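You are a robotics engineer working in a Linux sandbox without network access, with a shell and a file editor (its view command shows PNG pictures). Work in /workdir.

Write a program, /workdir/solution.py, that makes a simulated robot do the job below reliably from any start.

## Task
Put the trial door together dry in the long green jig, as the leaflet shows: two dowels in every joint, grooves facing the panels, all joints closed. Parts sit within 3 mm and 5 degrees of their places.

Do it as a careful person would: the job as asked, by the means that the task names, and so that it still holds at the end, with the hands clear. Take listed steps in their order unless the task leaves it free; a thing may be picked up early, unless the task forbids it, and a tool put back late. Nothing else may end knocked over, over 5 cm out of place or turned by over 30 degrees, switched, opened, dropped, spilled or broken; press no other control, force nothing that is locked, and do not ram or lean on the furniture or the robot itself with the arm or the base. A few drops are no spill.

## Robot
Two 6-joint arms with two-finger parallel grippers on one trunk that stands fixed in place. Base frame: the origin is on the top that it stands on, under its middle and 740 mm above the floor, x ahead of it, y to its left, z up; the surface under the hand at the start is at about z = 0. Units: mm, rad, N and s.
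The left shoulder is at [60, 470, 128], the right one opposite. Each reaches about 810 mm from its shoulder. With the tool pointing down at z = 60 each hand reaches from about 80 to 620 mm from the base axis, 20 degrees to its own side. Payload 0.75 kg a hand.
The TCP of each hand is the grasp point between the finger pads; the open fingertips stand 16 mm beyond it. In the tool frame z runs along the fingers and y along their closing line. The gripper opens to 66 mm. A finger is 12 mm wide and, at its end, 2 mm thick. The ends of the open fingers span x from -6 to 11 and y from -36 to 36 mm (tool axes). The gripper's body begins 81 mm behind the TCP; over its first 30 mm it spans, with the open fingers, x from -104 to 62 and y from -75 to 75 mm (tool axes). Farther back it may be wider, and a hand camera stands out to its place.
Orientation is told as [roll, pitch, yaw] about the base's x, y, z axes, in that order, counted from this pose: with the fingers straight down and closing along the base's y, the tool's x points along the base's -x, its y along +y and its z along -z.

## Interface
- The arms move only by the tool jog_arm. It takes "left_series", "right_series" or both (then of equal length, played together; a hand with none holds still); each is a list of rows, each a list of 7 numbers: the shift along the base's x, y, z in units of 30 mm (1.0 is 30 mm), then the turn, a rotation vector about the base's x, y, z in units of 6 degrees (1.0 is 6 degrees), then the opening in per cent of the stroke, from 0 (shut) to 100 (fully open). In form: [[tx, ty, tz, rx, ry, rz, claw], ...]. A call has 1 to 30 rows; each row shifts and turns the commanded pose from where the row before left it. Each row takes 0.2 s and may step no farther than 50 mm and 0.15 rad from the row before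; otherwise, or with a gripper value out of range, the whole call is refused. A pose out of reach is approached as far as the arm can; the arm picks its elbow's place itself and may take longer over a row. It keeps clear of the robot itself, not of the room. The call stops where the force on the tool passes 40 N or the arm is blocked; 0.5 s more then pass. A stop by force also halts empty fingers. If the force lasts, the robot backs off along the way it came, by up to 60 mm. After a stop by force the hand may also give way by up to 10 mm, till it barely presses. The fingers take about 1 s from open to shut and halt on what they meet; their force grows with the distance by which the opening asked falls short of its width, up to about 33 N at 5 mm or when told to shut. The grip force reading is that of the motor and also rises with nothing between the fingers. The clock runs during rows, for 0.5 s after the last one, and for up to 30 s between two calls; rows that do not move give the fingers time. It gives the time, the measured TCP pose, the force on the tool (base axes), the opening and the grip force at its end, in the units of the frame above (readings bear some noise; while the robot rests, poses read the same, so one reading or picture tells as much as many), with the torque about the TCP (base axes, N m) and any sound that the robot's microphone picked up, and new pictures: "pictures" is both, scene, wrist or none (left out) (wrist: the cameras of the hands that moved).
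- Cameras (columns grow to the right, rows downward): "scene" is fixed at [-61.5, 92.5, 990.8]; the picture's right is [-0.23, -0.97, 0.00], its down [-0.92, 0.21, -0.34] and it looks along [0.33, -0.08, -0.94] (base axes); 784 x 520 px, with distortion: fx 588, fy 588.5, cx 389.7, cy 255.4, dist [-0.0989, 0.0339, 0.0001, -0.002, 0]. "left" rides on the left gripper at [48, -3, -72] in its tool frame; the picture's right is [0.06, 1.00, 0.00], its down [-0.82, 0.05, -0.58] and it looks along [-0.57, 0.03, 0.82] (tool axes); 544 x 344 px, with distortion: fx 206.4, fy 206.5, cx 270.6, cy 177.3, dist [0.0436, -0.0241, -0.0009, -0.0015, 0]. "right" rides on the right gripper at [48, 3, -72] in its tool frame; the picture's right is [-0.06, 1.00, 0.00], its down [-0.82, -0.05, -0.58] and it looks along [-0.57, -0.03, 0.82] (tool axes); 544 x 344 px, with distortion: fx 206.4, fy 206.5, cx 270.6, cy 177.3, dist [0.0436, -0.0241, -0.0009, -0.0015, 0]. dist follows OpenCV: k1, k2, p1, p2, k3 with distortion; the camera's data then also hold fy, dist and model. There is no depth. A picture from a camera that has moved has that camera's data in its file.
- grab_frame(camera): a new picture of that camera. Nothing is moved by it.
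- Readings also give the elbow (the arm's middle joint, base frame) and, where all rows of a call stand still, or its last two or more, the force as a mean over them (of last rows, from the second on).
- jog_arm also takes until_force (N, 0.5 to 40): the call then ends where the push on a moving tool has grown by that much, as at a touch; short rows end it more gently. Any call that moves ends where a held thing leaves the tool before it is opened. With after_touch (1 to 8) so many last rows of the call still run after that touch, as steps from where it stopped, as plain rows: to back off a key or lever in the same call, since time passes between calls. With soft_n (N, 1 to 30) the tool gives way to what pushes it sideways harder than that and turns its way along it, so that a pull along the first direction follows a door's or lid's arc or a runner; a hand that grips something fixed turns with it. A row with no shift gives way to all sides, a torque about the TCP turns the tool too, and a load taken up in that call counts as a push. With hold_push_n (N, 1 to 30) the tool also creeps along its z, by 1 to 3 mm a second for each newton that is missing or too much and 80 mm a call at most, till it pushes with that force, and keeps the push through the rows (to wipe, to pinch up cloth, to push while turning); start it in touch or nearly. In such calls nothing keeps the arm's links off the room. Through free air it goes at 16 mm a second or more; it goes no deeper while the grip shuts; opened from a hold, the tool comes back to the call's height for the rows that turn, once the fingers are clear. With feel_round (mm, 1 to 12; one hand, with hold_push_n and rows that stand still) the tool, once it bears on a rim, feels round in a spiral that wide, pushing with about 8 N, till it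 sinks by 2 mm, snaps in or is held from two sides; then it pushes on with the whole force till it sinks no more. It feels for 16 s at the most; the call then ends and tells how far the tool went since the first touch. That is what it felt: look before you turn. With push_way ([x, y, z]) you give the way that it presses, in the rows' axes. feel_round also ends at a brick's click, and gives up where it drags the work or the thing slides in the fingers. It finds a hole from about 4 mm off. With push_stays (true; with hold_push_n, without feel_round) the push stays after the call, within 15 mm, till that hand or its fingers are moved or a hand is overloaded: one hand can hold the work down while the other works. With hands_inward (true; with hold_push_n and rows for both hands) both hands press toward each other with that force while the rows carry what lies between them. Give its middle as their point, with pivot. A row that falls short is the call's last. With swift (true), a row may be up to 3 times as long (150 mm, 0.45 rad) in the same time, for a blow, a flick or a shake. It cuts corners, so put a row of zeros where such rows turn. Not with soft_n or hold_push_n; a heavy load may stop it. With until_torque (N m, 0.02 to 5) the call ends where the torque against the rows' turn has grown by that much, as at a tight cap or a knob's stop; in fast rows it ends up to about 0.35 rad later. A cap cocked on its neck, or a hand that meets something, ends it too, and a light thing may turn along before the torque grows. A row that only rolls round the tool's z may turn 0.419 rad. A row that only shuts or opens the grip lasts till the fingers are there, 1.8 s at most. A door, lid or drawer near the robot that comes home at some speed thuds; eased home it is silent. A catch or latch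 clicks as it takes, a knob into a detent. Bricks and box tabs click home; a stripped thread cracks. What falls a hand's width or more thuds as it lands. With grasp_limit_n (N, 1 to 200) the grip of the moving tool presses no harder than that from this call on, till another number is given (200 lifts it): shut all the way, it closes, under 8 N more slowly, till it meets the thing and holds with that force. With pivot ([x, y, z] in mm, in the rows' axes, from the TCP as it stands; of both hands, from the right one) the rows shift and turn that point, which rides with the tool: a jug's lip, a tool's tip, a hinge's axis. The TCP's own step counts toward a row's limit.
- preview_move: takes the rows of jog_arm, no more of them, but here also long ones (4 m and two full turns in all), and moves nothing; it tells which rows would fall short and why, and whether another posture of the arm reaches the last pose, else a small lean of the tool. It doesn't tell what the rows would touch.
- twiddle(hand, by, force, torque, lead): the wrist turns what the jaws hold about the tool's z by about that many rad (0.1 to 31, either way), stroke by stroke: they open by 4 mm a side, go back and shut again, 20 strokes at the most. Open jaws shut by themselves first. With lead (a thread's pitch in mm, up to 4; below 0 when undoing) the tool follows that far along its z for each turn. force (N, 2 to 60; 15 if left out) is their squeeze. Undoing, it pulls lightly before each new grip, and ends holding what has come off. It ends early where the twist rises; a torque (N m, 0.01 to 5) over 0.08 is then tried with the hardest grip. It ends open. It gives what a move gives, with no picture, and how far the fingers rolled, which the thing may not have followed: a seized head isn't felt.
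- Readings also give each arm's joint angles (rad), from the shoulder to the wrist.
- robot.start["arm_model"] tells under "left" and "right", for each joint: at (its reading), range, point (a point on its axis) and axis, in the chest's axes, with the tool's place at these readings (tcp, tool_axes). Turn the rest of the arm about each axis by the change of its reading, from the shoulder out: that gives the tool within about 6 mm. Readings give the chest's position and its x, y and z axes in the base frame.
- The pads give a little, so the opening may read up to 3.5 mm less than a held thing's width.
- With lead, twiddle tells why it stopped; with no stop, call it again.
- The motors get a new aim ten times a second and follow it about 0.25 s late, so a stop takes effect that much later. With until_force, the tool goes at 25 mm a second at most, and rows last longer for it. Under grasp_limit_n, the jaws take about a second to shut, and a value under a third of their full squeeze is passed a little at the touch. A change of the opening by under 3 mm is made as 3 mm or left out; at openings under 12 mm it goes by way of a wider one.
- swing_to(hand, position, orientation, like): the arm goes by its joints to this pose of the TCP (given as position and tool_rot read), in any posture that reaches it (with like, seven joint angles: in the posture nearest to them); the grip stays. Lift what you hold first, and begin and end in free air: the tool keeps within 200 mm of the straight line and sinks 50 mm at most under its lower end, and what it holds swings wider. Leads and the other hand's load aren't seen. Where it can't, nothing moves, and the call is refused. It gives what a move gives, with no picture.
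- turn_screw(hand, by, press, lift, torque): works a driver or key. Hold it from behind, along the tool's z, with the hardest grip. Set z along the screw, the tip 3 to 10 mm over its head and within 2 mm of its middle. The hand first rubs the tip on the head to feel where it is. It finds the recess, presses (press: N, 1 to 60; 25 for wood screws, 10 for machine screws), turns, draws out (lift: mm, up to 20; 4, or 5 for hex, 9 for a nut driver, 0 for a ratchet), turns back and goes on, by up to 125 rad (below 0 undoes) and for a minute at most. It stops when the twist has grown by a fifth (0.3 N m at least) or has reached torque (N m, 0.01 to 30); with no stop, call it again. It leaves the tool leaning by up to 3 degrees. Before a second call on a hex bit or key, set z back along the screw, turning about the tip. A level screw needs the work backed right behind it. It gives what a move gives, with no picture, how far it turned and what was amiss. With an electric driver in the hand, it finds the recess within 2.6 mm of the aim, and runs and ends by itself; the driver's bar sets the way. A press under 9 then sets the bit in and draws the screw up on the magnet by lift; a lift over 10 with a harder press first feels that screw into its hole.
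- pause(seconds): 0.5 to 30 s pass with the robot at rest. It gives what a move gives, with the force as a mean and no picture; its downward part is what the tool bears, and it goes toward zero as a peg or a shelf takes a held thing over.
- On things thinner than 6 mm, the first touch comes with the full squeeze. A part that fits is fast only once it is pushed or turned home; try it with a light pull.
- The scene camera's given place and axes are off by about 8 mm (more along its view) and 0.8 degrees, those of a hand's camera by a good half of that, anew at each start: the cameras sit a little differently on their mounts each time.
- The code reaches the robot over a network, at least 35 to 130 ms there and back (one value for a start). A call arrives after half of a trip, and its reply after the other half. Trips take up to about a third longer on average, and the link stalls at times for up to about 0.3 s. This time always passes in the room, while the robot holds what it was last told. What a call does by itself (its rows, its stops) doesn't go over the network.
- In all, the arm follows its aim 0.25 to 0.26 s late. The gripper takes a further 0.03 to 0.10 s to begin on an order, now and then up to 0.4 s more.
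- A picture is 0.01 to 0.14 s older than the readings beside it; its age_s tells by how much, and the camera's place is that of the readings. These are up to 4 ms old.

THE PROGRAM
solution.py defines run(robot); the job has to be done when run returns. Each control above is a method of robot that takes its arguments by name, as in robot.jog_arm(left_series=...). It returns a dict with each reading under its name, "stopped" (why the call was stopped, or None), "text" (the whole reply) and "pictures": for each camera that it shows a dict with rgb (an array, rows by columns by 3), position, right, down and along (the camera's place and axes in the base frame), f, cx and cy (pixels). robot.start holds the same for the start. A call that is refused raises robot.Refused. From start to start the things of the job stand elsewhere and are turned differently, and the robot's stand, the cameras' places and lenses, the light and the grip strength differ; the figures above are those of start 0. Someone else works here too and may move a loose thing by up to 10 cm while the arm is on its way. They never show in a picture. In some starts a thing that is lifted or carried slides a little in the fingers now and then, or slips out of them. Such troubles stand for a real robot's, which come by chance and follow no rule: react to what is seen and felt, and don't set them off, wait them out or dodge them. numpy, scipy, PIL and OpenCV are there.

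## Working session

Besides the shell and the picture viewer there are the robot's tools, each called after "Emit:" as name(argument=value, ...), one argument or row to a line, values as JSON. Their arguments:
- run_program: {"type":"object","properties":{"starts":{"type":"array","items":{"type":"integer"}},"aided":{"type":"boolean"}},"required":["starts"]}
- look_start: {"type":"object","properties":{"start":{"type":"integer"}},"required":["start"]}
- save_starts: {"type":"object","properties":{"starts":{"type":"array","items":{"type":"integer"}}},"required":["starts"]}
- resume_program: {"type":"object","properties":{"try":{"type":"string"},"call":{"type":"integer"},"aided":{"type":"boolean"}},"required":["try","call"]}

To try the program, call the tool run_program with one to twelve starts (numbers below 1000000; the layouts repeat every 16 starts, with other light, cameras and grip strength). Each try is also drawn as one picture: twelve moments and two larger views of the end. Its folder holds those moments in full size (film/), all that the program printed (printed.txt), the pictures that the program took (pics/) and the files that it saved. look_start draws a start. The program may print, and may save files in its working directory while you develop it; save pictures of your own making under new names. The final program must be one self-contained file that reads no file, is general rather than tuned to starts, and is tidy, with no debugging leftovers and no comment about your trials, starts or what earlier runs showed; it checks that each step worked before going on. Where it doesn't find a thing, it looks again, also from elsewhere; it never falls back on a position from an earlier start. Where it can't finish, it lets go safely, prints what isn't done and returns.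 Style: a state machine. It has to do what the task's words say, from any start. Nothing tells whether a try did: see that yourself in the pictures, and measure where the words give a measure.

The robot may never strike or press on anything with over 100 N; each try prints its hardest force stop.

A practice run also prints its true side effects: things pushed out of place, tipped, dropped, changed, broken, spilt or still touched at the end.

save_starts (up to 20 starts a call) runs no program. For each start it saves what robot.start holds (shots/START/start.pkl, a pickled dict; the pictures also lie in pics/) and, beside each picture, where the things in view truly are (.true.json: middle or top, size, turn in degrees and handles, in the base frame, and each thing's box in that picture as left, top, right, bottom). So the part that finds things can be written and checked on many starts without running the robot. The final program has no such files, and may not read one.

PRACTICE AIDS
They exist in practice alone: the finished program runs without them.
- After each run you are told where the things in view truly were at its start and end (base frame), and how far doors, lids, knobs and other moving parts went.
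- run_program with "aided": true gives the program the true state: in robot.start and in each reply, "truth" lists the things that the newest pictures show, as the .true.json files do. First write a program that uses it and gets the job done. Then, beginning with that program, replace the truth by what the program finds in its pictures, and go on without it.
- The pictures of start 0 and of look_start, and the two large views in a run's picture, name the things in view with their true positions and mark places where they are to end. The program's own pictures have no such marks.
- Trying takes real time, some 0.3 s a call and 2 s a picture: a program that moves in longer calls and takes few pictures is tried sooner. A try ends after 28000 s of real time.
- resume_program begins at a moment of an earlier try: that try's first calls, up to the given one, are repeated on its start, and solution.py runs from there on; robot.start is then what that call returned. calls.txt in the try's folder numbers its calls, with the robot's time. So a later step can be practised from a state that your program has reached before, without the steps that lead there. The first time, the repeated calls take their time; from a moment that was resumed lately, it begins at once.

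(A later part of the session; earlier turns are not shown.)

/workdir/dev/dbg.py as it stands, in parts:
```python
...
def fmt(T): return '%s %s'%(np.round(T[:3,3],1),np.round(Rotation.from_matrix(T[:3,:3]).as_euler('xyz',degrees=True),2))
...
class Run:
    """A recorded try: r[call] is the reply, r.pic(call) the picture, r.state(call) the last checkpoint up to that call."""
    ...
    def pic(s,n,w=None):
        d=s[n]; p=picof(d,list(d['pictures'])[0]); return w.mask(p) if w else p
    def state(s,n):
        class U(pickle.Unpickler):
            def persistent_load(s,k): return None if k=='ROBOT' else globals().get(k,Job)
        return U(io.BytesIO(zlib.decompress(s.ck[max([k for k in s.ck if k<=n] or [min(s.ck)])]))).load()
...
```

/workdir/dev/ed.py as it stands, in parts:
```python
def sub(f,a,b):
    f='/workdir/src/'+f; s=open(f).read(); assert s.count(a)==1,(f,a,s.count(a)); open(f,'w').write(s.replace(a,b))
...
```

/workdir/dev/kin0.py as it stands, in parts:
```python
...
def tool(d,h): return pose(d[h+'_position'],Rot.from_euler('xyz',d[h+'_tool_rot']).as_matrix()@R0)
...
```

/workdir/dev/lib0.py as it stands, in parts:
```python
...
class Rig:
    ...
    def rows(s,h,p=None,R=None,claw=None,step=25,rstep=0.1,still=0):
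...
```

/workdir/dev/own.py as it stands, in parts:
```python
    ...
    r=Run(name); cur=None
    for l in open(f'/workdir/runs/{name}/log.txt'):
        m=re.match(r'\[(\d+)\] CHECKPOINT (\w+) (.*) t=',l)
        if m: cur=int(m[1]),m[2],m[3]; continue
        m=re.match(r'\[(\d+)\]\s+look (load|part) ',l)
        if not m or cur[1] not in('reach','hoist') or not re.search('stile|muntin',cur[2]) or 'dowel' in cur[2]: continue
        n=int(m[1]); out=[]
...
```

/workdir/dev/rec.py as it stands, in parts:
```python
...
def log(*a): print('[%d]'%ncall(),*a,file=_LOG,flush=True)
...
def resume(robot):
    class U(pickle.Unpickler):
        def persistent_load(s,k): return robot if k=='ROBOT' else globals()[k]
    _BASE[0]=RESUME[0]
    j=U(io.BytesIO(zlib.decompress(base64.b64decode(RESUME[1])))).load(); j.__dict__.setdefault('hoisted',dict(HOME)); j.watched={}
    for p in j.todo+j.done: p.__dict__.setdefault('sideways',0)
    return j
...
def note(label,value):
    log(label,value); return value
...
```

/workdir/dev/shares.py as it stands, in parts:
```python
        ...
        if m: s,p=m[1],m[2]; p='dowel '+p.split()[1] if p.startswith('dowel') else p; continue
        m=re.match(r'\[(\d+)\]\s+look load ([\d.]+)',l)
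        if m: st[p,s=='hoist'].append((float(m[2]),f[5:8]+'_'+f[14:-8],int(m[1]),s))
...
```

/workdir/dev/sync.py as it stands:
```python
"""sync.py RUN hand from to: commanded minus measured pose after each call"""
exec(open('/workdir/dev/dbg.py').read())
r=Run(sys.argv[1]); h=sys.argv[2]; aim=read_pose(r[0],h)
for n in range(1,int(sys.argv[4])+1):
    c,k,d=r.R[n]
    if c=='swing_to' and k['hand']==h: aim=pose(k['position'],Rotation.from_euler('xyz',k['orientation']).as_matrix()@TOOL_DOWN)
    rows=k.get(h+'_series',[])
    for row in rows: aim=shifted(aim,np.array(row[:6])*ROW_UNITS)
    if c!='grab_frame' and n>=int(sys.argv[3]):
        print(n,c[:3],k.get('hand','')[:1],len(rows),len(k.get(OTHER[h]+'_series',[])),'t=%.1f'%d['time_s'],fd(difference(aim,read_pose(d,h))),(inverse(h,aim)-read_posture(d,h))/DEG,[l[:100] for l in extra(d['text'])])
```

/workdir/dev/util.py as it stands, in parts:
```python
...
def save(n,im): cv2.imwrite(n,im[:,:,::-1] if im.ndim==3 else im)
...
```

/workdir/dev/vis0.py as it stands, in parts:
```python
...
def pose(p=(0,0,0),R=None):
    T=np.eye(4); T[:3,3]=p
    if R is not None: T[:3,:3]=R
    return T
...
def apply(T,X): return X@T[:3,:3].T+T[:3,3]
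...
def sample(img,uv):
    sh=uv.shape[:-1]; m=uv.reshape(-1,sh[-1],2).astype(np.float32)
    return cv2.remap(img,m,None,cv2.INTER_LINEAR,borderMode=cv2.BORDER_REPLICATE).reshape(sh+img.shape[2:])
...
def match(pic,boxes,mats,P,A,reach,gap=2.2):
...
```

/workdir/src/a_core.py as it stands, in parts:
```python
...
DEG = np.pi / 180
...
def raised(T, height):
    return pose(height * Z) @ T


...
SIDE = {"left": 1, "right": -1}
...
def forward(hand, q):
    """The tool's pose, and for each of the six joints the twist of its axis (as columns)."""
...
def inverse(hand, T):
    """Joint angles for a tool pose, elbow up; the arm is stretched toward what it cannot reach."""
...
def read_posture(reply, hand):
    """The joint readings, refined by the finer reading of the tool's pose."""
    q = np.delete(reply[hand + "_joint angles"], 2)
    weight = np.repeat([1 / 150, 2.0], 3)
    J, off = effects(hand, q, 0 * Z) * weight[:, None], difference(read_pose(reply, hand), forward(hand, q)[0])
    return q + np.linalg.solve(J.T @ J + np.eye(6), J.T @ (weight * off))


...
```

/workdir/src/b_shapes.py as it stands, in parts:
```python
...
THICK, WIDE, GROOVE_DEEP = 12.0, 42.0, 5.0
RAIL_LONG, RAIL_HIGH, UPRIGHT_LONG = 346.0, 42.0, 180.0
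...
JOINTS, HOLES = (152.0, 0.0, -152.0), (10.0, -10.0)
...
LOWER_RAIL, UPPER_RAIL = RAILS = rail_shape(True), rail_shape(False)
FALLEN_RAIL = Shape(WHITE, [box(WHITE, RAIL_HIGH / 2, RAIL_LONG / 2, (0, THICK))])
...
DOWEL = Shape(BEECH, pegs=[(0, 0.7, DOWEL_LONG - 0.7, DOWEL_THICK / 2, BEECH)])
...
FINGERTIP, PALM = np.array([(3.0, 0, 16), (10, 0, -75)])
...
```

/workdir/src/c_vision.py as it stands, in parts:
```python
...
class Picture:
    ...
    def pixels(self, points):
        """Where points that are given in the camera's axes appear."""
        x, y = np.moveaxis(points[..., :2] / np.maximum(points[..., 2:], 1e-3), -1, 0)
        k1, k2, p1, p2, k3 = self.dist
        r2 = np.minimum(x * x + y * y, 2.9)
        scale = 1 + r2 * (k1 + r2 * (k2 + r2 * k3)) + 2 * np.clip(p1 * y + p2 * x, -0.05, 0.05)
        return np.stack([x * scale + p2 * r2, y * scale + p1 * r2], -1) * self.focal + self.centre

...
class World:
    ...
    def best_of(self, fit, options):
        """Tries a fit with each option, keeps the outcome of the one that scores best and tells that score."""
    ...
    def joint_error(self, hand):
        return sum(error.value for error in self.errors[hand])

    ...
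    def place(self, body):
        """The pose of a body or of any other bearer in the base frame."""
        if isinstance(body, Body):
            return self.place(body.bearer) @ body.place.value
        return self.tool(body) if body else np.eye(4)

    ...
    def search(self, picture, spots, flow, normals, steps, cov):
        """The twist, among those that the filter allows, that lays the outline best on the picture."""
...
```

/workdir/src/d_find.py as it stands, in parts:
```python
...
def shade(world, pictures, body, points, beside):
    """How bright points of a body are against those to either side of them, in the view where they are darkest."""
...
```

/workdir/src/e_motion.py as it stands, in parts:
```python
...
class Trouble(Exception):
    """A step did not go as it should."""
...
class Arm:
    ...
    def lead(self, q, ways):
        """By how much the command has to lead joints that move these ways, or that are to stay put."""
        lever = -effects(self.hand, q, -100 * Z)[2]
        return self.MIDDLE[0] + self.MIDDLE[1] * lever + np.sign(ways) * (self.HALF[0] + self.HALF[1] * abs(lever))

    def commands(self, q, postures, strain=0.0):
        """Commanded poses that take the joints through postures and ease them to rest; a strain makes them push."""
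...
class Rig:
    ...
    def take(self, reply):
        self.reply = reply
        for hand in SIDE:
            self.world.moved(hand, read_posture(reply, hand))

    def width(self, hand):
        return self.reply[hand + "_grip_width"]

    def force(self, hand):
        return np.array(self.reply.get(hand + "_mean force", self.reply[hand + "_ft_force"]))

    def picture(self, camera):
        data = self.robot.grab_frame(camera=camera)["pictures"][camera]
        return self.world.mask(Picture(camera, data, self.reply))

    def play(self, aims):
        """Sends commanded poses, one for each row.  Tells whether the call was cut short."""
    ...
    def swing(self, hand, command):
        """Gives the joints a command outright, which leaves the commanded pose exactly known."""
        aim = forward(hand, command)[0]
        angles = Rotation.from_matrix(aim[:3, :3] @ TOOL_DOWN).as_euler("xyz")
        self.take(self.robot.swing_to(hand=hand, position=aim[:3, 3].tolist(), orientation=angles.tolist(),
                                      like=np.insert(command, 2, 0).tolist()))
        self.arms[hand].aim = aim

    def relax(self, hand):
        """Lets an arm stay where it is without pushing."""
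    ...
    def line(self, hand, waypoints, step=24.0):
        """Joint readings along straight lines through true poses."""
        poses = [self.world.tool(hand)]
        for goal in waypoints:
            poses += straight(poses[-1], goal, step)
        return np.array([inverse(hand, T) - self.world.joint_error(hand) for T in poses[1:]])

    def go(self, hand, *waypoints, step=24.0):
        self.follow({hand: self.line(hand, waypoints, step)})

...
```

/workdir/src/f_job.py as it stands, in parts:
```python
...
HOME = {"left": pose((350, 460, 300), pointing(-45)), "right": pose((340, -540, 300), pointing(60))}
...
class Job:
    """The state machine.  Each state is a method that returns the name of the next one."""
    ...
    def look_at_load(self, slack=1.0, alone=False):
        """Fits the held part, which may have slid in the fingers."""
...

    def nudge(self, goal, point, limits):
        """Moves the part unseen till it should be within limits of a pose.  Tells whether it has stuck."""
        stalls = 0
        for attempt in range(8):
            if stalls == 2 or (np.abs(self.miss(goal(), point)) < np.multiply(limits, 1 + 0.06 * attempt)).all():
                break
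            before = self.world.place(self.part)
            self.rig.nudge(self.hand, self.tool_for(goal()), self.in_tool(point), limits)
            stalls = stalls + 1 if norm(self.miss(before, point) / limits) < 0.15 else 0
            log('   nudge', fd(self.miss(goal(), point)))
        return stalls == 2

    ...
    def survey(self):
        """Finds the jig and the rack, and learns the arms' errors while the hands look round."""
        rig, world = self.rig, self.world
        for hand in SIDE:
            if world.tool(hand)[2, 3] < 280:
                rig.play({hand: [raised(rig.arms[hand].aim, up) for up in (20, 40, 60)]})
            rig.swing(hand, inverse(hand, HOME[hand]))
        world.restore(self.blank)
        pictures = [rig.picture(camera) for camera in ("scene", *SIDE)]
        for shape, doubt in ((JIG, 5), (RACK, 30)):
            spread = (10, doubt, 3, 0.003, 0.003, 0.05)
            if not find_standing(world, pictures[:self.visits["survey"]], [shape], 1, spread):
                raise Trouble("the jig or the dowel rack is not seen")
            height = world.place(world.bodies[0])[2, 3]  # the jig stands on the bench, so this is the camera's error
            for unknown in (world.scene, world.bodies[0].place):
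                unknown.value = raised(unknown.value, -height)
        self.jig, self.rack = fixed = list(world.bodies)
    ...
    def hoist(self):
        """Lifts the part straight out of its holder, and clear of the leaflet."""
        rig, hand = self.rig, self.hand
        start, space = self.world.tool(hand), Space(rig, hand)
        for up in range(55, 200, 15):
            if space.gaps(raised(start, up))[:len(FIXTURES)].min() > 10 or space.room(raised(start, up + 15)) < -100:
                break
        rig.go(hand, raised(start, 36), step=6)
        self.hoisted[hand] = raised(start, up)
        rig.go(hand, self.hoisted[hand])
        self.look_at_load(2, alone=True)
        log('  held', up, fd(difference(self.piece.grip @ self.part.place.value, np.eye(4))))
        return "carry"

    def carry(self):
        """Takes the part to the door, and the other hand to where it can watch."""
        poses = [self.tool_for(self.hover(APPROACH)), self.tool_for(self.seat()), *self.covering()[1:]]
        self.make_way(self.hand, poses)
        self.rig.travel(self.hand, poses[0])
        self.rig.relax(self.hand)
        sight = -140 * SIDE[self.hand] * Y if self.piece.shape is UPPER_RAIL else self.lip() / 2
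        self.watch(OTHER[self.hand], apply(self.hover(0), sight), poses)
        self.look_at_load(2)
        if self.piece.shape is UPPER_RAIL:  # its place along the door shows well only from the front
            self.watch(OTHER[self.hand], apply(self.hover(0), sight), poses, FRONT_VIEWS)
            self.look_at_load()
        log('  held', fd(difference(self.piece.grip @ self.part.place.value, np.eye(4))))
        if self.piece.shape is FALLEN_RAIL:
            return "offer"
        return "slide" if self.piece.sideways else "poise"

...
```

```bash
cd /workdir && python3 dev/sync.py 066_start95 left 24 50 | cut -c1-200; cat > /tmp/br3.py <<'EOF'
exec(open('/workdir/dev/dbg.py').read())
r=Run('066_start95'); j=r.state(34); w=j.world; h=j.hand; goal=w.place(j.part)@j.piece.grip
print('goal',fmt(goal),'tool',fmt(w.tool(h)))
path=j.rig.line(h,[goal],7); print(path[-1]/DEG, (path[-1]+w.joint_error(h)-inverse(h,goal))/DEG)
aims=j.rig.arms[h].commands(w.q[h],path); print(fmt(aims[-1]),(inverse(h,aims[-1])-path[-1])/DEG)
print(np.array(j.rig.arms[h].rows(aims)).sum(0), np.array(r[35]['args']['left_series']).sum(0))
print((read_posture(r[35],h)-path[-1])/DEG)
print(r[35]['text'])
EOF
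python3 /tmp/br3.py
```

```text
26 jog  16 16 t=41.6 [ 0.54  0.19  5.5  -0.26 -0.74  0.41] [ 0.04 -0.33 -0.53 -0.24  0.07  0.4 ] []
29 jog  20 0 t=76.2 [-1.71  2.57  9.3  -1.14 -1.69  0.2 ] [-0.26 -1.82  0.21  0.06 -0.44 -0.06] []
31 jog  29 0 t=82.7 [-2.87 -0.26  7.25 -0.32 -1.71  0.17] [ 0.06 -1.67  0.27  0.12 -0.43  0.05] []
33 jog  25 0 t=98.5 [ 0.3  -2.    0.51  0.07 -0.19  0.24] [ 0.3   0.11 -0.25 -0.16  0.    0.61] []
35 jog  11 0 t=102.2 [ 1.32 -0.5  -0.27 -0.37 -0.1   0.3 ] [-0.17  0.02  0.03  0.25 -0.4   0.02] []
36 jog  5 0 t=103.8 [ 2.1  -0.75  2.85 -0.83 -0.89  0.27] [-0.17 -0.62  0.26  0.17 -0.86  0.03] []
37 jog  6 0 t=105.5 [ 3.94 -3.83  3.79 -0.59 -0.62  0.1 ] [ 0.06  0.01 -0.85  0.15 -0.05  0.09] []
38 jog  5 0 t=107.1 [ 0.8  -1.61  3.25 -0.57 -0.64  0.12] [ 0.08 -0.56  0.09  0.11 -0.4   0.16] []
39 jog  6 0 t=108.8 [ 4.25 -3.7   4.66 -0.9  -0.7   0.1 ] [-0.07 -0.17 -0.81  0.34 -0.13 -0.12] []
40 jog  6 0 t=110.6 [ 2.67 -2.59  2.02 -0.39 -0.37  0.17] [ 0.03  0.12 -0.64  0.13  0.    0.13] []
41 jog  3 0 t=112.1 [ 2.67 -2.89  1.82 -0.39 -0.49  0.17] [ 0.12  0.11 -0.59  0.03 -0.13  0.29] []
42 jog  10 0 t=114.7 [ 2.86 -3.78 17.18 -1.63 -2.1  -0.11] [ 0.17 -2.   -0.82  0.08  0.13  0.03] []
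43 jog  9 0 t=117.1 [ 0.81  0.68  5.44 -0.69 -0.52 -0.02] [-0.27 -0.53 -0.38  0.22  0.06 -0.27] []
45 jog  23 0 t=123.2 [ 0.78 -5.05  7.64 -1.31 -0.53 -0.37] [ 0.14  0.   -1.48  0.17  0.11 -0.22] []
46 swi l 0 0 t=124.0 [ 0.73 -0.81 16.66 -1.65 -1.06 -0.  ] [ 0.02 -1.64 -0.27 -0.1  -0.03  0.04] []
47 jog  0 30 t=131.2 [ 0.73 -0.81 16.66 -1.65 -1.06 -0.  ] [ 0.02 -1.64 -0.27 -0.1  -0.03  0.04] []
48 jog  0 22 t=136.2 [ 0.73 -0.81 16.66 -1.65 -1.06 -0.  ] [ 0.02 -1.64 -0.27 -0.1  -0.03  0.04] []
goal [382.7 243.7  51.5] [179.06  -0.08 179.21] tool [377.3 244.9 105. ] [178.5    0.92 178.99]
[ 34.28  14.69 105.47   0.52  63.    34.26] [ 0.  0. -0. -0.  0. -0.]
[375.3 253.4  53. ] [ 178.87   -2.75 -179.65] [-0.12 -0.15  0.18  0.19 -0.28 -0.12]
[  0.01   0.05  -1.51  -0.01   0.02   0.01 466.67] [  0.01   0.05  -1.51  -0.01   0.02   0.01 466.67]
[ 1.03 -1.87  0.87 -1.37  0.75  1.29]
time_s: 102.2
left_position: [368.9, 254.4, 61.5]
left_tool_rot: [0.04, 0.033, -0.002]
left_ft_force: [-0.1, -0.8, 2.5]
left_mean force: [0.26, -0.44, 3.3]
left_ft_torque: [0.15, 0.13, 0.0]
left_grip_width: 28.1
left_gripper_force: 0.1
left_joint angles: [0.616, 0.225, 0.0, 1.855, -0.014, 1.114, 0.62]
left_elbow: [162.2, 398.1, 407.1]
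right_position: [429.2, -171.3, 261.0]
right_tool_rot: [0.0, -0.002, 0.35]
right_ft_force: [-8.8, -6.6, -6.2]
right_mean force: [-9.45, -6.87, -6.1]
right_ft_torque: [0.14, -0.16, 0.02]
right_grip_width: 66.1
right_gripper_force: 0.1
right_joint angles: [0.681, 0.469, 0.0, 0.789, 0.0, 1.881, 0.33]
right_elbow: [207.0, -351.3, 368.8]
left joints allow a turn about the tool's z of: [3.665, -2.443]
chest position: [0.1, -0.1, 128.0]
chest axes: [[1.0, 0.0, 0.0], [0.0, 1.0, 0.0], [0.0, 0.0, 1.0]]
```

```bash
cd /workdir && grep -v "fit " runs/066_start95/log.txt | head -30 | cut -c1-200; python3 dev/sync.py 066_start95 left 0 34 | cut -c1-250; head -40 runs/066_start95/calls.txt | cut -c1-150
```

```text
[0] CHECKPOINT survey None t=0
[28] calibrated 0.84
[28] calibrated 0.81
[28] rack 0.7921052631578948
[28] scene 0.8866003194171297
[32] bores [0.97 0.33] ends [[0.32, 1.0], [0.56, 0.99], [0.33, 0.5]]
[32] jig [325.4  -3.5   0.7] [-0.03  0.22 -0.73] [array([ 1.1 ,  0.54, -0.53, -1.45, -2.54,  0.71]), array([-0.44,  0.04,  0.16, -1.33,  0.23,  0.89])]
[32] [ 24.  351.   42.3] [-99.6  -0.   -0.8] [-0.04 -0.35 -0.01]
[ 12. 346.  42.] [  46.4 -248.2    5.2] [-0.29 -0.24 89.98]
[ 12. 346.  42.] [ 46.3 248.4   6.3] [-0.15 -0.96 90.13]
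[  5. 118. 189.] [  30.1 -316.8    4.5] [-0.17  1.01 89.97]
[  5. 118. 189.] [  30.7 -374.     6.4] [-0.37 -1.08 89.91]
[ 12.    42.   180.05] [ 96.1 335.7   4.8] [-0.14 -0.22 -0.23]
[ 12.    42.   180.05] [-54.5 335.3   4.7] [   0.17    0.24 -179.9 ]
[ 12.    42.   180.05] [ 20.4 333.9   5.4] [  0.56   0.13 179.65]
[32] CHECKPOINT choose None t=83
[32]   grip left 13 0 0 0.2 51
[32]   grip left 13 0 6 4.2 60
[32]   grip left 13 -5 0 4.4 48
[32] CHECKPOINT reach bottom rail t=83
[34]   look [0.71 0.  ]
[34]   look part 0.91
[34] CHECKPOINT 
[34] CHECKPOINT grasp bottom rail t=98
[41]   width 11.3 22.1
[41] CHECKPOINT hoist bottom rail t=112
[44]   look [0.77 0.  ]
[44]   look load 0.84
[44] CHECKPOINT 
[44]   held 160 [ -0.04  -3.59 -10.23  -0.19  -0.35   0.06]
1 jog  3 0 t=1.2 [ 1.7  -2.8  -0.4   0.29  0.52 -0.  ] [ 0.32  0.83 -0.73  0.    0.45  0.32] []
2 swi l 0 0 t=2.9 [-5.2   1.5   8.1  -0.12 -1.26 -0.14] [-0.29 -1.53 -0.03  0.08  0.28 -0.41] []
3 jog  0 3 t=3.7 [-5.1   0.5   8.2  -0.12 -1.26 -0.14] [-0.1  -1.52 -0.06  0.08  0.29 -0.21] ['right hand out of reach, approached as far as the arm can: row 1 (row 1: the arm is stretched; short']
4 swi r 0 0 t=6.2 [-5.1   0.5   8.2  -0.12 -1.26 -0.14] [-0.1  -1.52 -0.06  0.08  0.29 -0.21] []
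8 jog  20 20 t=18.3 [ 1.04 -3.31  3.88 -0.73 -0.69  0.14] [ 0.27  0.05 -0.79 -0.13 -0.26  0.41] []
11 jog  18 18 t=22.6 [-0.03 -0.5   4.46 -0.13 -0.67 -0.17] [ 0.18 -0.26 -0.53 -0.17  0.11 -0.02] []
14 jog  26 26 t=28.4 [-1.03 -0.8   4.15 -0.71 -0.38  0.03] [ 0.12 -0.47 -0.18  0.16 -0.15  0.19] []
17 jog  12 12 t=31.5 [ 0.15 -0.04  1.36 -0.3  -0.41 -0.4 ] [ 0.13 -0.38  0.29 -0.38 -0.36 -0.02] []
20 jog  15 15 t=35.2 [ 2.26 -2.73  4.28 -0.59 -0.39 -0.01] [-0.04 -0.09 -0.71  0.03  0.07 -0.04] []
23 jog  9 9 t=37.7 [-2.84 -0.37 11.33 -1.34 -1.2  -0.18] [ 0.13 -1.62 -0.03  0.46 -0.07 -0.16] []
26 jog  16 16 t=41.6 [ 0.54  0.19  5.5  -0.26 -0.74  0.41] [ 0.04 -0.33 -0.53 -0.24  0.07  0.4 ] []
29 jog  20 0 t=76.2 [-1.71  2.57  9.3  -1.14 -1.69  0.2 ] [-0.26 -1.82  0.21  0.06 -0.44 -0.06] []
31 jog  29 0 t=82.7 [-2.87 -0.26  7.25 -0.32 -1.71  0.17] [ 0.06 -1.67  0.27  0.12 -0.43  0.05] []
33 jog  25 0 t=98.5 [ 0.3  -2.    0.51  0.07 -0.19  0.24] [ 0.3   0.11 -0.25 -0.16  0.    0.61] []
1 1.2 s jog_arm
2 2.9 s swing_to
3 3.7 s jog_arm
4 6.2 s swing_to
5 6.3 s grab_frame
6 6.4 s grab_frame
7 6.4 s grab_frame
8 18.3 s jog_arm
9 18.3 s grab_frame
10 18.4 s grab_frame
11 22.6 s jog_arm
12 22.6 s grab_frame
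13 22.6 s grab_frame
14 28.4 s jog_arm
15 28.5 s grab_frame
16 28.6 s grab_frame
17 31.5 s jog_arm
18 31.6 s grab_frame
19 31.6 s grab_frame
20 35.2 s jog_arm
21 35.2 s grab_frame
22 35.3 s grab_frame
23 37.7 s jog_arm
24 37.7 s grab_frame
25 37.8 s grab_frame
26 41.6 s jog_arm
27 41.6 s grab_frame
28 41.7 s grab_frame
29 76.2 s jog_arm
30 76.3 s grab_frame
31 82.7 s jog_arm
32 82.7 s grab_frame
33 98.5 s jog_arm
34 98.5 s grab_frame
35 102.2 s jog_arm
36 103.8 s jog_arm
37 105.5 s jog_arm
38 107.1 s jog_arm
39 108.8 s jog_arm
40 110.6 s jog_arm
```

```bash
cd /workdir && cat > dev/bores.py <<'EOF'
"""bores.py RUN...: how dark the bores of a hoisted upright are seen for each supposed slide"""
exec(open('/workdir/dev/dbg.py').read())
import re
for name in sys.argv[1:]:
    r=Run(name); cur=None
    for l in open(f'/workdir/runs/{name}/log.txt'):
        m=re.match(r'\[(\d+)\] CHECKPOINT (\w+) (.*) t=',l)
        if m: cur=int(m[1]),m[2],m[3]; continue
        m=re.match(r'\[(\d+)\]\s+look load ',l)
        if not m or cur[1]!='hoist' or not re.search('stile|muntin',cur[2]) or 'dowel' in cur[2]: continue
        n=int(m[1]); j=r.state(cur[0]); w=j.world; p=r.pic(n,w); T=j.part.place.value; out=[]
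        tilt=np.degrees(np.arccos(-j.piece.grip[2,2])); depth=180-apply(j.piece.grip,FINGERTIP)[2]
        for s in range(0,34,2):
            j.part.place.value=T@pose(-s*Z)
            out.append(1-shade(w,[p],j.part,[(0,y,UPRIGHT_LONG) for y in HOLES],5*Y))
        print(name[:3],name[9:],cur[2].replace(' ','_'),n,'%d %d'%(round(tilt),round(depth)),'|',2*np.argmax(out),'%.2f'%max(out),'|',*['%2d'%(x*100) for x in out],flush=True)
EOF
time timeout 570 dev/par2 dev/bores.py $(cd runs; ls -d 059* 066* 069* 071*) > /tmp/bores.txt; sort -k3,3 -k5,5n /tmp/bores.txt | awk '$8>0 || NR%6==0' | cut -c1-120; wc -l /tmp/bores.txt
```

```text
059 78 left_stile 313 0 28 | 0 0.90 | 89 88 70  0  0  0  0  0  0  0  0  0  0  0 10  5 13
066 85 left_stile 309 0 28 | 0 0.89 | 89 89 73  0  0  0  0  1  0  0  0  0  0  0  0 25 35
066 86 left_stile 322 0 28 | 2 0.91 | 90 91 88 16  0  0  0  0  0  0  0  0  0  0  0  0  0
066 89 left_stile 547 0 28 | 2 0.91 | 90 91 73  0  0  0  0  0  0  0  0  0  0  0 11 35 43
066 93 left_stile 531 0 28 | 0 0.90 | 90 89 43  0  0  0  0  0  0  0  0  0  0  0 30 46 45
069 102 left_stile 334 0 28 | 0 0.90 | 90 88 77  0  0  0  0  0  0  0  0  0  0  0  0  8 40
069 103 left_stile 312 0 28 | 2 0.89 | 89 89 84  0  0  0  0  0  0  0  0  0  0  0  0  0  2
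069 106 left_stile 600 0 28 | 12 0.92 |  0  0  0  0 48 87 91 90 89 88  0  0  0  0  0  0  0
069 108 left_stile 327 0 28 | 2 0.92 | 90 91 90  0  0  0  0  0  0  0  0  0  0  0  0  0  0
071 124 left_stile 320 0 28 | 0 0.90 | 89 88 45  0  0  0  0  0  0  0  0  0  0  0  7 36 36
071 127 left_stile 642 0 28 | 20 0.93 |  0  0  0  0  0  0  0  0 63 88 92 92 91 81  0  0  0
071 128 left_stile 556 0 28 | 2 0.89 | 88 89 83  0  0  0  0  0  0  0  0  0  0  0  0  0  7
071 130 left_stile 521 0 28 | 0 0.90 | 90 89 62  0  0  0  0  2  0  0  2  0  0  0  0 10 25
059 87 muntin 417 6 28 | 0 0.56 | 55 49  0  0  0  0  0  0  0 19 17 10  5  0  0  0  0
059 76 muntin 430 18 28 | 0 0.52 | 52  0  0  0  0  0 12 27 17  0  0  0  0  0  0  0  0
066 90 muntin 404 18 28 | 0 0.54 | 54  0  0  0  0 15 24  3  0  0  0  0  0  0  2  0  0
069 104 muntin 417 18 28 | 0 0.56 | 55  1  0  0  0  0 25 23  1  0  0  0  0  0  0  3  1
071 123 muntin 401 18 28 | 0 0.48 | 47  0  0  0  0  4 25 18  0  0  0  0  0  0  1  0  0
059 77 muntin 414 21 28 | 0 0.57 | 57 26  0  1  0  5 28 11  0  3  3  2  0  0  0  0  0
066 93 muntin 442 21 28 | 0 0.52 | 51 12  0  1  0  5 23 18  0  0  3  1  1  0  0  0  0
071 125 muntin 450 21 28 | 0 0.53 | 52  0  0  0  0 23 27  0  0  1  1  0  0  2  0  0  0
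059 87 right_stile 535 39 28 | 24 0.66 |  0  0  0  0  0  0  0  0  0 24  0  0 65  0  0  0 63
069 103 right_stile 513 39 28 | 30 0.08 |  0  0  0  2  0  0  0  5  2  0  0  1  1  0  0  7  0
059 72 right_stile 579 48 12 | 30 0.06 |  0  0  0  0  0  0  0  4  0  0  4  4  0  3  0  5  2
059 75 right_stile 519 48 12 | 32 0.01 |  0  0  0  0  0  0  0  0  0  0  0  0  0  0  0  0  0
059 76 right_stile 576 48 12 | 30 0.02 |  0  0  0  0  0  0  0  0  0  0  0  0  0  1  0  2  1
059 78 right_stile 525 48 12 | 8 0.02 |  0  0  0  0  2  0  0  0  0  0  1  0  0  0  2  0  0
059 81 right_stile 570 48 12 | 32 0.03 |  0  0  0  0  0  0  0  0  0  0  0  2  0  0  0  0  3
066 85 right_stile 560 48 12 | 26 0.02 |  0  0  0  0  0  0  0  0  0  0  0  0  0  2  0  0  1
066 86 right_stile 539 48 12 | 18 0.07 |  0  0  0  1  0  0  5  4  0  7  1  3  0  0  0  0  3
066 91 right_stile 557 48 12 | 26 0.01 |  0  0  0  0  0  0  0  0  0  0  0  0  0  1  0  0  0
066 92 right_stile 495 48 12 | 28 0.03 |  0  0  0  0  0  0  0  0  0  0  0  0  2  0  3  0  0
066 94 right_stile 524 48 12 | 16 0.02 |  0  0  0  0  0  0  0  0  1  0  0  0  0  0  0  0  0
069 101 right_stile 527 48 12 | 32 0.03 |  0  0  0  0  0  0  0  0  0  0  0  1  0  0  1  0  2
069 102 right_stile 546 48 12 | 26 0.07 |  0  0  0  0  0  0  0  0  1  0  1  0  0  7  0  3  0
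069 104 right_stile 538 48 12 | 26 0.02 |  0  0  0  0  0  0  1  0  0  1  0  0  0  2  0  0  0
069 107 right_stile 588 48 12 | 22 0.02 |  0  0  0  0  0  0  0  0  0  0  0  2  0  0  0  0  0
069 97 right_stile 521 48 12 | 32 0.03 |  0  0  0  0  0  1  0  2  0  0  0  0  0  0  0  0  2
071 123 right_stile 519 48 12 | 30 0.03 |  0  0  0  0  0  0  0  0  0  2  1  0  0  0  0  2  0
071 126 right_stile 522 48 12 | 30 0.07 |  0  0  0  0  0  1  0  3  5  0  1  0  0  1  0  7  1
071 129 right_stile 508 48 12 | 10 0.03 |  0  0  0  0  0  3  0  0  2  0  0  0  0  0  0  0  0
069 106 right_stile 323 51 28 | 32 0.00 |  0  0  0  0  0  0  0  0  0  0  0  0  0  0  0  0  0
069 99 right_stile 346 51 28 | 32 0.07 |  0  0  0  0  0  0  0  0  0  0  0  0  0  0  0  0  7
071 122 right_stile 330 51 28 | 32 0.00 |  0  0  0  0  0  0  0  0  0  0  0  0  0  0  0  0  0
071 131 right_stile 308 51 28 | 26 0.01 |  0  0  0  0  0  0  0  0  0  0  0  0  0  1  0  0  0
059 77 right_stile 312 54 28 | 30 0.00 |  0  0  0  0  0  0  0  0  0  0  0  0  0  0  0  0  0
066 84 right_stile 307 54 28 | 32 0.00 |  0  0  0  0  0  0  0  0  0  0  0  0  0  0  0  0  0
069 100 right_stile 310 54 28 | 0 0.00 |  0  0  0  0  0  0  0  0  0  0  0  0  0  0  0  0  0
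071 128 right_stile 327 54 28 | 0 0.00 |  0  0  0  0  0  0  0  0  0  0  0  0  0  0  0  0  0
139 /tmp/bores.txt
real	0m19.413s
user	0m16.066s
sys	0m8.762s
```

```bash
cd /workdir && grep -v "|" /tmp/bores.txt | tail -5; cat > dev/step.py <<'EOF'
"""step.py RUN...: where the shaded edge of a hoisted upright ends at its bright top"""
exec(open('/workdir/dev/dbg.py').read())
import re
for name in sys.argv[1:]:
    try: r=Run(name); cur=None
    except Exception as e: print(name,'no rec'); continue
    for l in open(f'/workdir/runs/{name}/log.txt'):
        m=re.match(r'\[(\d+)\] CHECKPOINT (\w+) (.*) t=',l)
        if m: cur=int(m[1]),m[2],m[3]; continue
        m=re.match(r'\[(\d+)\]\s+look load ',l)
        if not m or cur[1]!='hoist' or not re.search('stile|muntin',cur[2]) or 'dowel' in cur[2]: continue
        n=int(m[1]); j=r.state(cur[0]); w=j.world; p=r.pic(n,w)
        tilt=np.degrees(np.arccos(-j.piece.grip[2,2])); depth=180-apply(j.piece.grip,FINGERTIP)[2]
        view=w.view(p,j.part)[0]; y=np.sign(inv(view)[1,3])*WIDE/2; drops=np.arange(-3,36)
        spots=p.pixels(apply(view,np.array([[(x,y,UPRIGHT_LONG-d) for d in drops] for x in (-4.5,4.5)])))
        light=sample(p.sharp,spots).mean((0,2)); steps=light[:-2]/light[2:]; dif=light[:-2]-light[2:]
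        print(name[:3],name[9:],cur[2].replace(' ','_'),n,'%d %d'%(round(tilt),round(depth)),'|',drops[1:-1][steps.argmax()],'%.2f'%steps.max(),'%.2f'%steps[9:].max(),int(dif[9:].max()),'|',*['%3d'%x for x in light[::2]],flush=True)
EOF
time timeout 570 dev/par2 dev/step.py $(cd runs; ls -d 053* 059* 066* 069* 071*) > /tmp/step.txt; grep -c "|" /tmp/step.txt;  grep -v "|" /tmp/step.txt | head -20; grep "|" /tmp/step.txt | sort -k10,10nr | head -20 | cut -c1-150; echo; grep "|" /tmp/step.txt | sort -k3,3 -k5,5n | awk 'NR%12==0' | cut -c1-150
```

```text
174
059 87 right_stile 535 39 28 | 4 2.71 1.84 60 |  86  66  85 133  49  63 104 118 142 102 108 132 136 132  71  70  72  71  71  73
053 63 left_stile 610 0 28 | 20 1.19 1.19 16 | 119 116 119 119 117 113 111 110 111 114 113 104  88  89  89  89  89  89  89  89
069 100 right_stile 310 54 28 | 0 3.67 1.12 3 | 103 106  28  29  31  34  31  30  32  31  33  36  44  49  54  57  56  57  58  62
053 64 right_stile 350 51 28 | 0 4.17 1.11 3 | 198 154  36  37  37  36  38  34  35  42  54  64  73  75  79  78  77  78  80  81
071 122 right_stile 330 51 28 | 0 2.72 1.11 4 | 131 121  44  43  43  42  42  38  40  42  44  49  56  60  64  66  67  67  67  67
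071 127 left_stile 642 0 28 | 21 1.11 1.11 10 | 101 112 114 112 112 113 112 108 106 107 107 106  99  90  87  86  86  87  87  87
053 68 right_stile 368 54 28 | -1 3.11 1.10 3 | 116 106  37  38  38  37  35  36  36  39  44  50  60  67  73  74  74  75  78  79
071 115 right_stile 311 51 28 | 0 4.99 1.10 2 |  79 135  27  26  25  25  24  25  24  28  30  34  41  43  46  49  49  48  49  52
053 63 right_stile 296 54 28 | 0 3.47 1.09 3 | 112 126  36  38  38  35  38  38  35  34  32  38  50  60  66  70  71  73  74  74
053 66 right_stile 323 54 28 | 0 4.49 1.08 2 | 148 145  32  33  32  33  32  29  29  31  35  38  41  51  58  61  61  64  65  65
059 73 right_stile 319 54 28 | 0 3.63 1.08 2 | 117 130  36  39  39  38  36  36  35  36  39  43  54  62  67  69  70  73  73  73
066 89 right_stile 314 54 28 | 0 3.49 1.07 1 | 135 102  29  27  26  26  25  26  25  25  24  29  42  52  57  59  59  60  62  63
066 90 right_stile 322 54 28 | 0 5.34 1.07 2 | 190 202  37  39  37  37  38  38  38  36  37  44  48  58  60  64  69  71  72  73
053 74 right_stile 335 51 28 | 0 2.84 1.06 2 | 117 106  37  38  37  37  39  38  36  35  40  46  54  58  62  64  66  66  66  66
059 79 right_stile 318 54 28 | 0 3.27 1.06 2 | 119 120  36  38  39  35  35  37  35  35  35  46  59  65  67  71  72  72  72  74
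059 80 right_stile 337 54 28 | 0 5.43 1.06 1 | 181 183  33  36  35  36  35  36  35  34  34  37  41  48  53  57  60  61  63  64
071 125 right_stile 334 54 28 | 0 4.11 1.06 2 | 127 165  40  41  40  40  38  39  39  37  41  49  60  67  66  65  71  74  79  80
059 82 right_stile 333 54 28 | -1 3.25 1.05 2 |  93  87  32  32  31  27  27  30  30  30  32  33  41  52  56  59  60  61  61  62
066 84 right_stile 307 54 28 | 0 3.97 1.05 1 | 131 141  35  36  35  35  35  37  35  35  37  42  49  54  58  63  65  67  68  67
066 96 right_stile 342 54 28 | 0 4.99 1.05 1 | 178 178  35  34  33  33  31  32  33  34  37  40  48  54  58  62  65  66  67  68

059 72 left_stile 328 0 28 | 8 1.01 1.01 1 |  81  83  98  97 100 100  98  99  98  98  98  98  98  98  97  97  97  97  98 100
066 86 left_stile 322 0 28 | -1 1.05 1.01 0 |  74  72  74  78  78  79  80  80  81  80  79  80  80  81  81  80  81  82  83  82
069 103 left_stile 312 0 28 | -2 1.03 1.02 1 |  80  78  90  92  91  91  91  92  93  93  91  91  92  93  92  92  93  93  94  94
071 125 left_stile 572 0 28 | 22 1.02 1.02 2 |  87  91 104 105 105 105 106 106 105 104 106 107 108 105 105 105 106 106 106 106
059 87 muntin 417 6 28 | 1 1.03 1.01 1 | 179 207 227 227 227 228 229 230 230 232 231 231 231 232 232 232 232 231 230 231
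053 74 muntin 432 18 28 | 8 1.01 1.01 2 | 116 169 195 199 200 202 199 198 200 206 207 208 209 210 209 210 210 211 212 213
066 96 muntin 437 18 28 | 4 1.00 1.00 0 | 130 145 220 223 222 222 222 223 225 225 226 226 227 227 228 228 227 227 227 227
071 129 muntin 411 18 28 | 6 1.01 1.00 0 | 115 180 195 197 198 196 200 205 211 212 213 212 213 213 214 214 214 216 215 215
066 95 muntin 488 21 28 | 1 1.02 1.01 2 |  97 110 177 181 187 193 197 199 202 201 200 202 205 206 206 205 207 205 205 206
053 62 right_stile 624 48 12 | 0 4.03 1.02 1 | 184 168  41  45  55  59  65  69  71  73  74  73  74  75  75  77  77  77  79  79
066 92 right_stile 495 48 12 | 0 5.58 1.01 0 | 176 142  25  24  27  35  41  50  54  56  57  57  57  58  60  62  63  64  63  64
053 67 right_stile 298 51 28 | 0 4.01 1.04 1 | 146 141  35  35  34  34  32  31  32  35  39  42  47  52  53  56  58  60  60  60
059 73 right_stile 319 54 28 | 0 3.63 1.08 2 | 117 130  36  39  39  38  36  36  35  36  39  43  54  62  67  69  70  73  73  73
069 105 right_stile 303 54 28 | 0 2.97 1.04 1 | 160 105  35  35  33  31  31  33  33  34  36  45  52  56  62  66  67  69  70  72
real	0m11.083s
user	0m7.176s
sys	0m4.117s
```

```bash
cd /workdir && cat dev/ed.py dev/go.py dev/go4.py dev/mk.py && python3 - <<'EOF'
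exec(open('/workdir/dev/ed.py').read())
sub('f_job.py','''                rig.play({hand: [raised(rig.arms[hand].aim, up) for up in (20, 40, 60)]})
            rig.swing(hand, inverse(hand, HOME[hand]))
''','''                rig.play({hand: [raised(rig.arms[hand].aim, up) for up in (20, 40, 60)]})
        for hand in SIDE:
            rig.swing(hand, inverse(hand, HOME[hand]))
''')
sub('f_job.py','''    def nudge(self, goal, point, limits):
''','''    def slippage(self):
        """How far a held upright has slid down in the fingers, if that is much.  The bores in its top show it."""
        pictures, held = [self.rig.picture(self.hand)], self.part.place

        def fit(drop):
            held.value = held.value @ pose(-drop * Z)
            darkness = 1 - shade(self.world, pictures, self.part, [(0, y, UPRIGHT_LONG) for y in HOLES], 6 * Y)
            return max(darkness, 0.45 * (drop == 0)), drop

        return note('  slippage', self.world.best_of(fit, (0, *range(8, 34)))[1])

    def nudge(self, goal, point, limits):
''')
sub('f_job.py','''        rig.go(hand, raised(start, 36), step=6)
''','''        rig.go(hand, raised(start, 36), step=6)
        drop = self.piece.shape in UPRIGHTS and self.slippage()
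        if drop:
            rig.go(hand, raised(start, drop), step=4)
            self.trouble = "the part slides in the fingers"
            return "let_go"
''')
sub('f_job.py','''        self.look_at_load(2)
        if self.piece.shape is UPPER_RAIL:''','''        self.look_at_load(2)
        if self.part.share < 0.4 and self.piece.shape not in (DOWEL, FALLEN_RAIL):
            raise Trouble("the part is not seen in the hand")
        if self.piece.shape is UPPER_RAIL:''')
EOF
sed -n 303,313p runs/070_start115/calls.txt; dev/lr 071_start115 303 313
```

```text
def sub(f,a,b):
    f='/workdir/src/'+f; s=open(f).read(); assert s.count(a)==1,(f,a,s.count(a)); open(f,'w').write(s.replace(a,b))
def between(f,a,b,new):
    """replace from the start of a up to the start of b"""
    f='/workdir/src/'+f; s=open(f).read(); assert s.count(a)==1,(f,a,s.count(a)); i=s.index(a); j=s.index(b,i+1) if b else len(s); open(f,'w').write(s[:i]+new+s[j:])
@recorded
def run(robot):
    if 'RESUME' in globals():
        job=resume(robot)
        if 'time_s' in robot.start: job.rig.take(robot.start)
    else: job=Job(robot)
    try: job.run()
    finally:
        print('state',job.state,job.piece and job.piece.name,'done',len(job.done))
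@recorded
def run(robot):
    if robot.start.get('time_s',1)>0.5:
        job=resume(robot)
        if 'time_s' in robot.start: job.rig.take(robot.start)
        job.todo=job.todo[:1]
    else: job=Job(robot)
    try: job.run()
    finally:
        print('state',job.state,job.piece and job.piece.name,'done',len(job.done))
"""mk.py script [try call]: builds solution.py from src, the recorder and a dev script."""
import sys,glob,pickle,base64
s=''.join(open(f).read() for f in sorted(glob.glob('/workdir/src/[a-z]_*.py')))
if len(sys.argv)>1:
    s+=open('/workdir/dev/rec.py').read()+open(sys.argv[1]).read()
if len(sys.argv)>2:
    ck=pickle.loads(b''.join(open(f,'rb').read() for f in sorted(glob.glob(f'/workdir/runs/{sys.argv[2]}/ck.*'))))[1]; n=int(sys.argv[3])
    s+='\nRESUME=(%d,%r)\n'%(n,base64.b64encode(ck[n]))
open('/workdir/solution.py','w').write(s); compile(s,'solution','exec')
303 758.6 s grab_frame
304 765.6 s jog_arm
305 767.2 s jog_arm
306 767.3 s grab_frame
307 772.2 s jog_arm
308 772.3 s grab_frame
309 775.9 s jog_arm
310 776.0 s grab_frame
311 782.6 s jog_arm
312 783.8 s jog_arm
313 783.9 s grab_frame
[306] look [0.75 0.69]
[306] look part 0.58
[306] ## grasp right stile t=750
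[308] width 10.9 32.8
[308] ## hoist right stile t=755
[311] look [0.68 0.63]
[311] look load 0.14
[311] held 55 [-0. -0.27 -0.16 0.08 0. -0. ]
[311] ## carry right stile t=759
```

```bash
cd /workdir && sed -n 286,330p runs/070_start115/calls.txt | paste - - - ; grep -o "RESUME=([0-9]*" runs/073_start115/solution.py runs/072_start115/solution.py; head -3 runs/073_start115/calls.txt; grep -n "swing_to" runs/073_start115/calls.txt | tail -4;  wc -l runs/073_start115/calls.txt
```

```text
286 690.4 s jog_arm	287 691.9 s jog_arm	288 693.4 s jog_arm
289 694.9 s jog_arm	290 701.4 s jog_arm	291 707.8 s jog_arm
292 714.2 s jog_arm	293 720.6 s jog_arm	294 727.0 s jog_arm
295 733.4 s jog_arm	296 735.4 s jog_arm	297 736.2 s swing_to
298 738.0 s jog_arm	299 739.6 s jog_arm	300 746.8 s jog_arm
301 753.8 s jog_arm	302 758.6 s jog_arm	303 758.6 s grab_frame
304 765.6 s jog_arm	305 767.2 s jog_arm	306 767.3 s grab_frame
307 772.2 s jog_arm	308 772.3 s grab_frame	309 775.9 s jog_arm
310 776.0 s grab_frame	311 782.6 s jog_arm	312 783.8 s jog_arm
313 783.9 s grab_frame	314 788.8 s jog_arm	315 788.9 s grab_frame
316 793.5 s jog_arm	317 793.6 s grab_frame	318 793.7 s grab_frame
319 802.1 s jog_arm	320 802.2 s grab_frame	321 805.2 s jog_arm
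322 806.6 s jog_arm	323 808.0 s jog_arm	324 809.4 s jog_arm
325 812.0 s jog_arm	326 813.4 s jog_arm	327 813.5 s grab_frame
328 820.4 s jog_arm	329 822.0 s jog_arm	330 822.8 s swing_to
runs/073_start115/solution.py:RESUME=(306
runs/072_start115/solution.py:RESUME=(323
1 2.0 s swing_to
2 3.2 s jog_arm
3 5.6 s swing_to
283:283 685.6 s swing_to
297:297 736.2 s swing_to
325:325 810.2 s swing_to
326:326 811.0 s swing_to
348 runs/073_start115/calls.txt
```

```bash
cd /workdir && cat > dev/go9.py <<'EOF'
_slippage=Job.slippage
def _synced(job):
    d=_slippage(job); save(job)
    for h in SIDE: job.rig.relax(h)
    return d
Job.slippage=_synced
@recorded
def run(robot):
    job=resume(robot); rig=job.rig; w=job.world
    rig.take(robot.start)
    for h in SIDE:
        q=w.q[h]; rig.arms[h].aim=forward(h,q+rig.arms[h].lead(q,0))[0]
    job.todo=job.todo[:1]
    job.run()
EOF
python3 dev/mk.py dev/go9.py 071_start115 308
```

```text
(no output)
```

Emit:
resume_program(
  try="070_start115",
  call=324,
)

```text
start 115: the program ran to its end; ended at 995 s after 83 calls; force stops 0; side effects: none; picture: runs/074_start115/film.png
truly, at the start (base frame, mm): 
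truly, at the end (base frame, mm): 
The door is together.
```

```bash
cd /workdir; dev/lr 074_start115 0 500 150
```

```text
[308] ## hoist right stile t=809
[310] slippage 0
[314] look [0.72 0.71]
[314] wider 42.0 5 0.18
[314] look load 0.18
[314] held 55 [-0. -0.27 -0.16 0.08 0. -0. ]
[314] ## carry right stile t=815
[317] watch right 180 45 48 12
[321] look [0.91 0.84 0.81 0.59 0.68]
[321] look load 0.89
[321] held [-0.17 0.08 -3.93 0.2 0.08 -0.22]
[321] ## poise right stile t=833
[322] nudge [ 0.4 -0.17 1.23 0.14 -0.09 0.52]
[324] look [0.91 0.78 0.77 0.47 0.52]
[324] look load 0.92
[324] align [ 0.83 0.54 0.37 0.27 -0.08 0.53]
[325] nudge [-0.89 0.84 -0.5 0.43 -0.11 0.45]
[326] nudge [-0.17 -1.12 -0.42 0.15 -0.16 0.59]
[327] nudge [ 0.84 0.51 -0.5 0.37 -0.37 0.67]
[328] nudge [ 0.05 0.82 -1.59 0.5 -0.45 0.7 ]
[329] nudge [ 0.13 -1.15 2.02 0.14 -0.55 0.54]
[330] nudge [-0.03 0.83 -2.35 0.45 -0.34 0.64]
[331] nudge [ 1.64 -3.04 3.47 -0.31 -0.48 0.96]
[332] nudge [-0.22 1.25 -0.95 0.49 -0.5 0.27]
[334] look [0.9 0.81 0.76 0.52 0.52]
[334] look load 0.93
[334] align [ 0.67 2.1 -1.79 0.59 -0.54 0.32]
[335] nudge [ 0.62 -1.99 -0.5 0.14 -0.13 0.74]
[336] nudge [ 0.22 0.57 -0.11 0.44 -0.18 0.8 ]
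[337] nudge [ 0.41 0.12 -0.5 0.33 -0.53 0.38]
[339] look [0.9 0.79 0.76 0.57 0.54]
[339] look load 0.91
[339] align [ 0.75 0.31 -1.05 0.36 -0.54 0.4 ]
[340] nudge [-0.31 0.33 1.98 0.07 -0.16 0.99]
[341] nudge [ 0.21 -0.62 -0.5 0.06 -0.64 0.41]
[342] nudge [ 0.6 -0.38 -0.5 -0.1 -0.12 0.89]
[343] nudge [ 0.5 0.04 -0.57 -0.05 -0.13 0.92]
[345] look [0.91 0.76 0.76 0.61 0.58]
[345] look load 0.92
[345] align [ 1.03 0.04 -1.16 -0.03 -0.14 0.97]
[346] nudge [-0.05 2.37 -0.53 0.36 -0.15 0.7 ]
[347] nudge [ 1.05 -1.63 -0.46 -0.22 -0.43 0.77]
[348] nudge [ 0.52 -0.85 2.87 -0.3 -0.48 0.81]
[349] nudge [-0.87 -0.25 0.43 -0.17 -0.23 0.71]
[350] nudge [ 1.85 0.57 4.28 -0.25 -0.41 0.86]
[351] nudge [ 0.26 -0.61 -0.05 -0.04 -0.17 0.83]
[353] look [0.9 0.75 0.74 0.52 0.52]
[353] look load 0.9
[353] align [ 0.8 -0.24 -0.5 0.04 -0.19 0.86]
[353] ## lower right stile t=871
[354] lower [ 1.72 -0.7 17.61 0.08 -0.25 0.92] [-6.22 11.81 -1.34]
[355] lower () [ 1.79 -1.8 16.35 -0.01 -0.08 1.01] [-2.88 5.91 4.93]
[355] ## push right stile t=876
[356] pushed [-0.49 0.87 12.42 0.1 0.13 -0.04] [-0.11 0.61 12.42] [-1.32 2.1 8.67]
[357] pushed [ 0.2 1.69 12.08 0.1 0.03 -0.05] [ 0.29 1.44 12.08] [-2.87 5.29 7.96]
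[360] look [0.91 0.74 0.69 0.6 0.78]
[360] look load 0.92
[360] seen [ 0.97 1.01 12.51 -0.41 -0.06 -0.12]
[361] nudge [ 1.38 -0.3 0.37 -1.25 0.08 -0.17]
[362] nudge [ 1.12 -0.03 0.33 -1.16 0.16 -0.19]
[362] ## release right stile t=893
[364] ## check right stile t=897
[366] look [0.91 0.76 0.73 0.4 0.55 0.94]
[366] look door 0.94
[366] RESULT right stile [ 1.56 -0.23 13.6 0.06 0.46 -0.22] 0.94 1.4
[366] ## press right stile t=897
[369] watch left 180 45 72 12
[373] look [0.74 0.78 0.85 0. 0. 0.74]
[373] look door 0.74
[376] touch right 3.0 5.9 [-0.07 -1.13 0.05]
[377] press 10 [0. 1.6] r [-0.76 0.64 13.02] [-1. -1. 10.]
[378] press 14 [0. 1.6] r [-0.45 0.94 11.89] [-3. -3. 12.]
[379] press 18 [0. 1.6] r [-0.21 1.6 9.19] [-4. -4. 14.]
[380] press 21 [0. 1.6] r [-0.01 1.46 3.66] [-1. -0. 16.]
[381] press 21 [0. 1.6] r [0.08 0.12 0.35] [-2. -3. 17.]
[382] press 21 [0. 1.6] r [ 0. -0.14 0.26] [-5. -6. 16.]
[384] left at [0.26 0.05 0.54] 5.9
[386] ## check right stile t=976
[388] look [0.79 0.79 0. 0. 0. 0.76]
[388] look door 0.76
[388] RESULT right stile [-0.16 -0.16 0.14 0.04 -0.04 -0.04] 0.76 -0.4
[388] ## choose right stile t=976
[388] ## retire right stile t=976
[391] ## report right stile t=995
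[391] real 180.6147358417511
```

```bash
cd /workdir && cat > dev/go10.py <<'EOF'
@recorded
def run(robot):
    job=resume(robot); rig=job.rig; w=job.world; start=w.tool(job.hand)
    rig.take(robot.start)
    up=w.tool(job.hand)[2,3]-start[2,3]; log('up',up,rig.width(job.hand),rig.force(job.hand))
    drop=job.slippage(); rig.picture('scene'); save(job)
    if not drop or up>45: return
    for h in SIDE: rig.relax(h)
    rig.go(job.hand,raised(w.tool(job.hand),drop-36),step=4)
    job.todo=job.todo[:1]; job.state='let_go'
    job.run()
EOF
python3 dev/mk.py dev/go10.py 071_start115 308
```

```text
(no output)
```

Emit:
resume_program(
  try="070_start115",
  call=325,
)

```text
start 115: the program ran to its end; ended at 812 s after 2 calls; force stops 0; side effects: door rail is still touched; picture: runs/075_start115/film.png
truly, at the start (base frame, mm): 
truly, at the end (base frame, mm):
```

```bash
cd /workdir; dev/lr 075_start115 0 500 150 | grep -v "nudge\|look \["
```

```text
[308] up 33.95128619604509 10.9 [ 0.79 -0.52 -4.68]
[309] slippage 0
[310] real 1.4521071910858154
```

Emit:
resume_program(
  try="070_start115",
  call=326,
)

```text
start 115: the program ran to its end; ended at 814 s after 2 calls; force stops 0; side effects: door rail is still touched; picture: runs/076_start115/film.png
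truly, at the start (base frame, mm): 
truly, at the end (base frame, mm):
```

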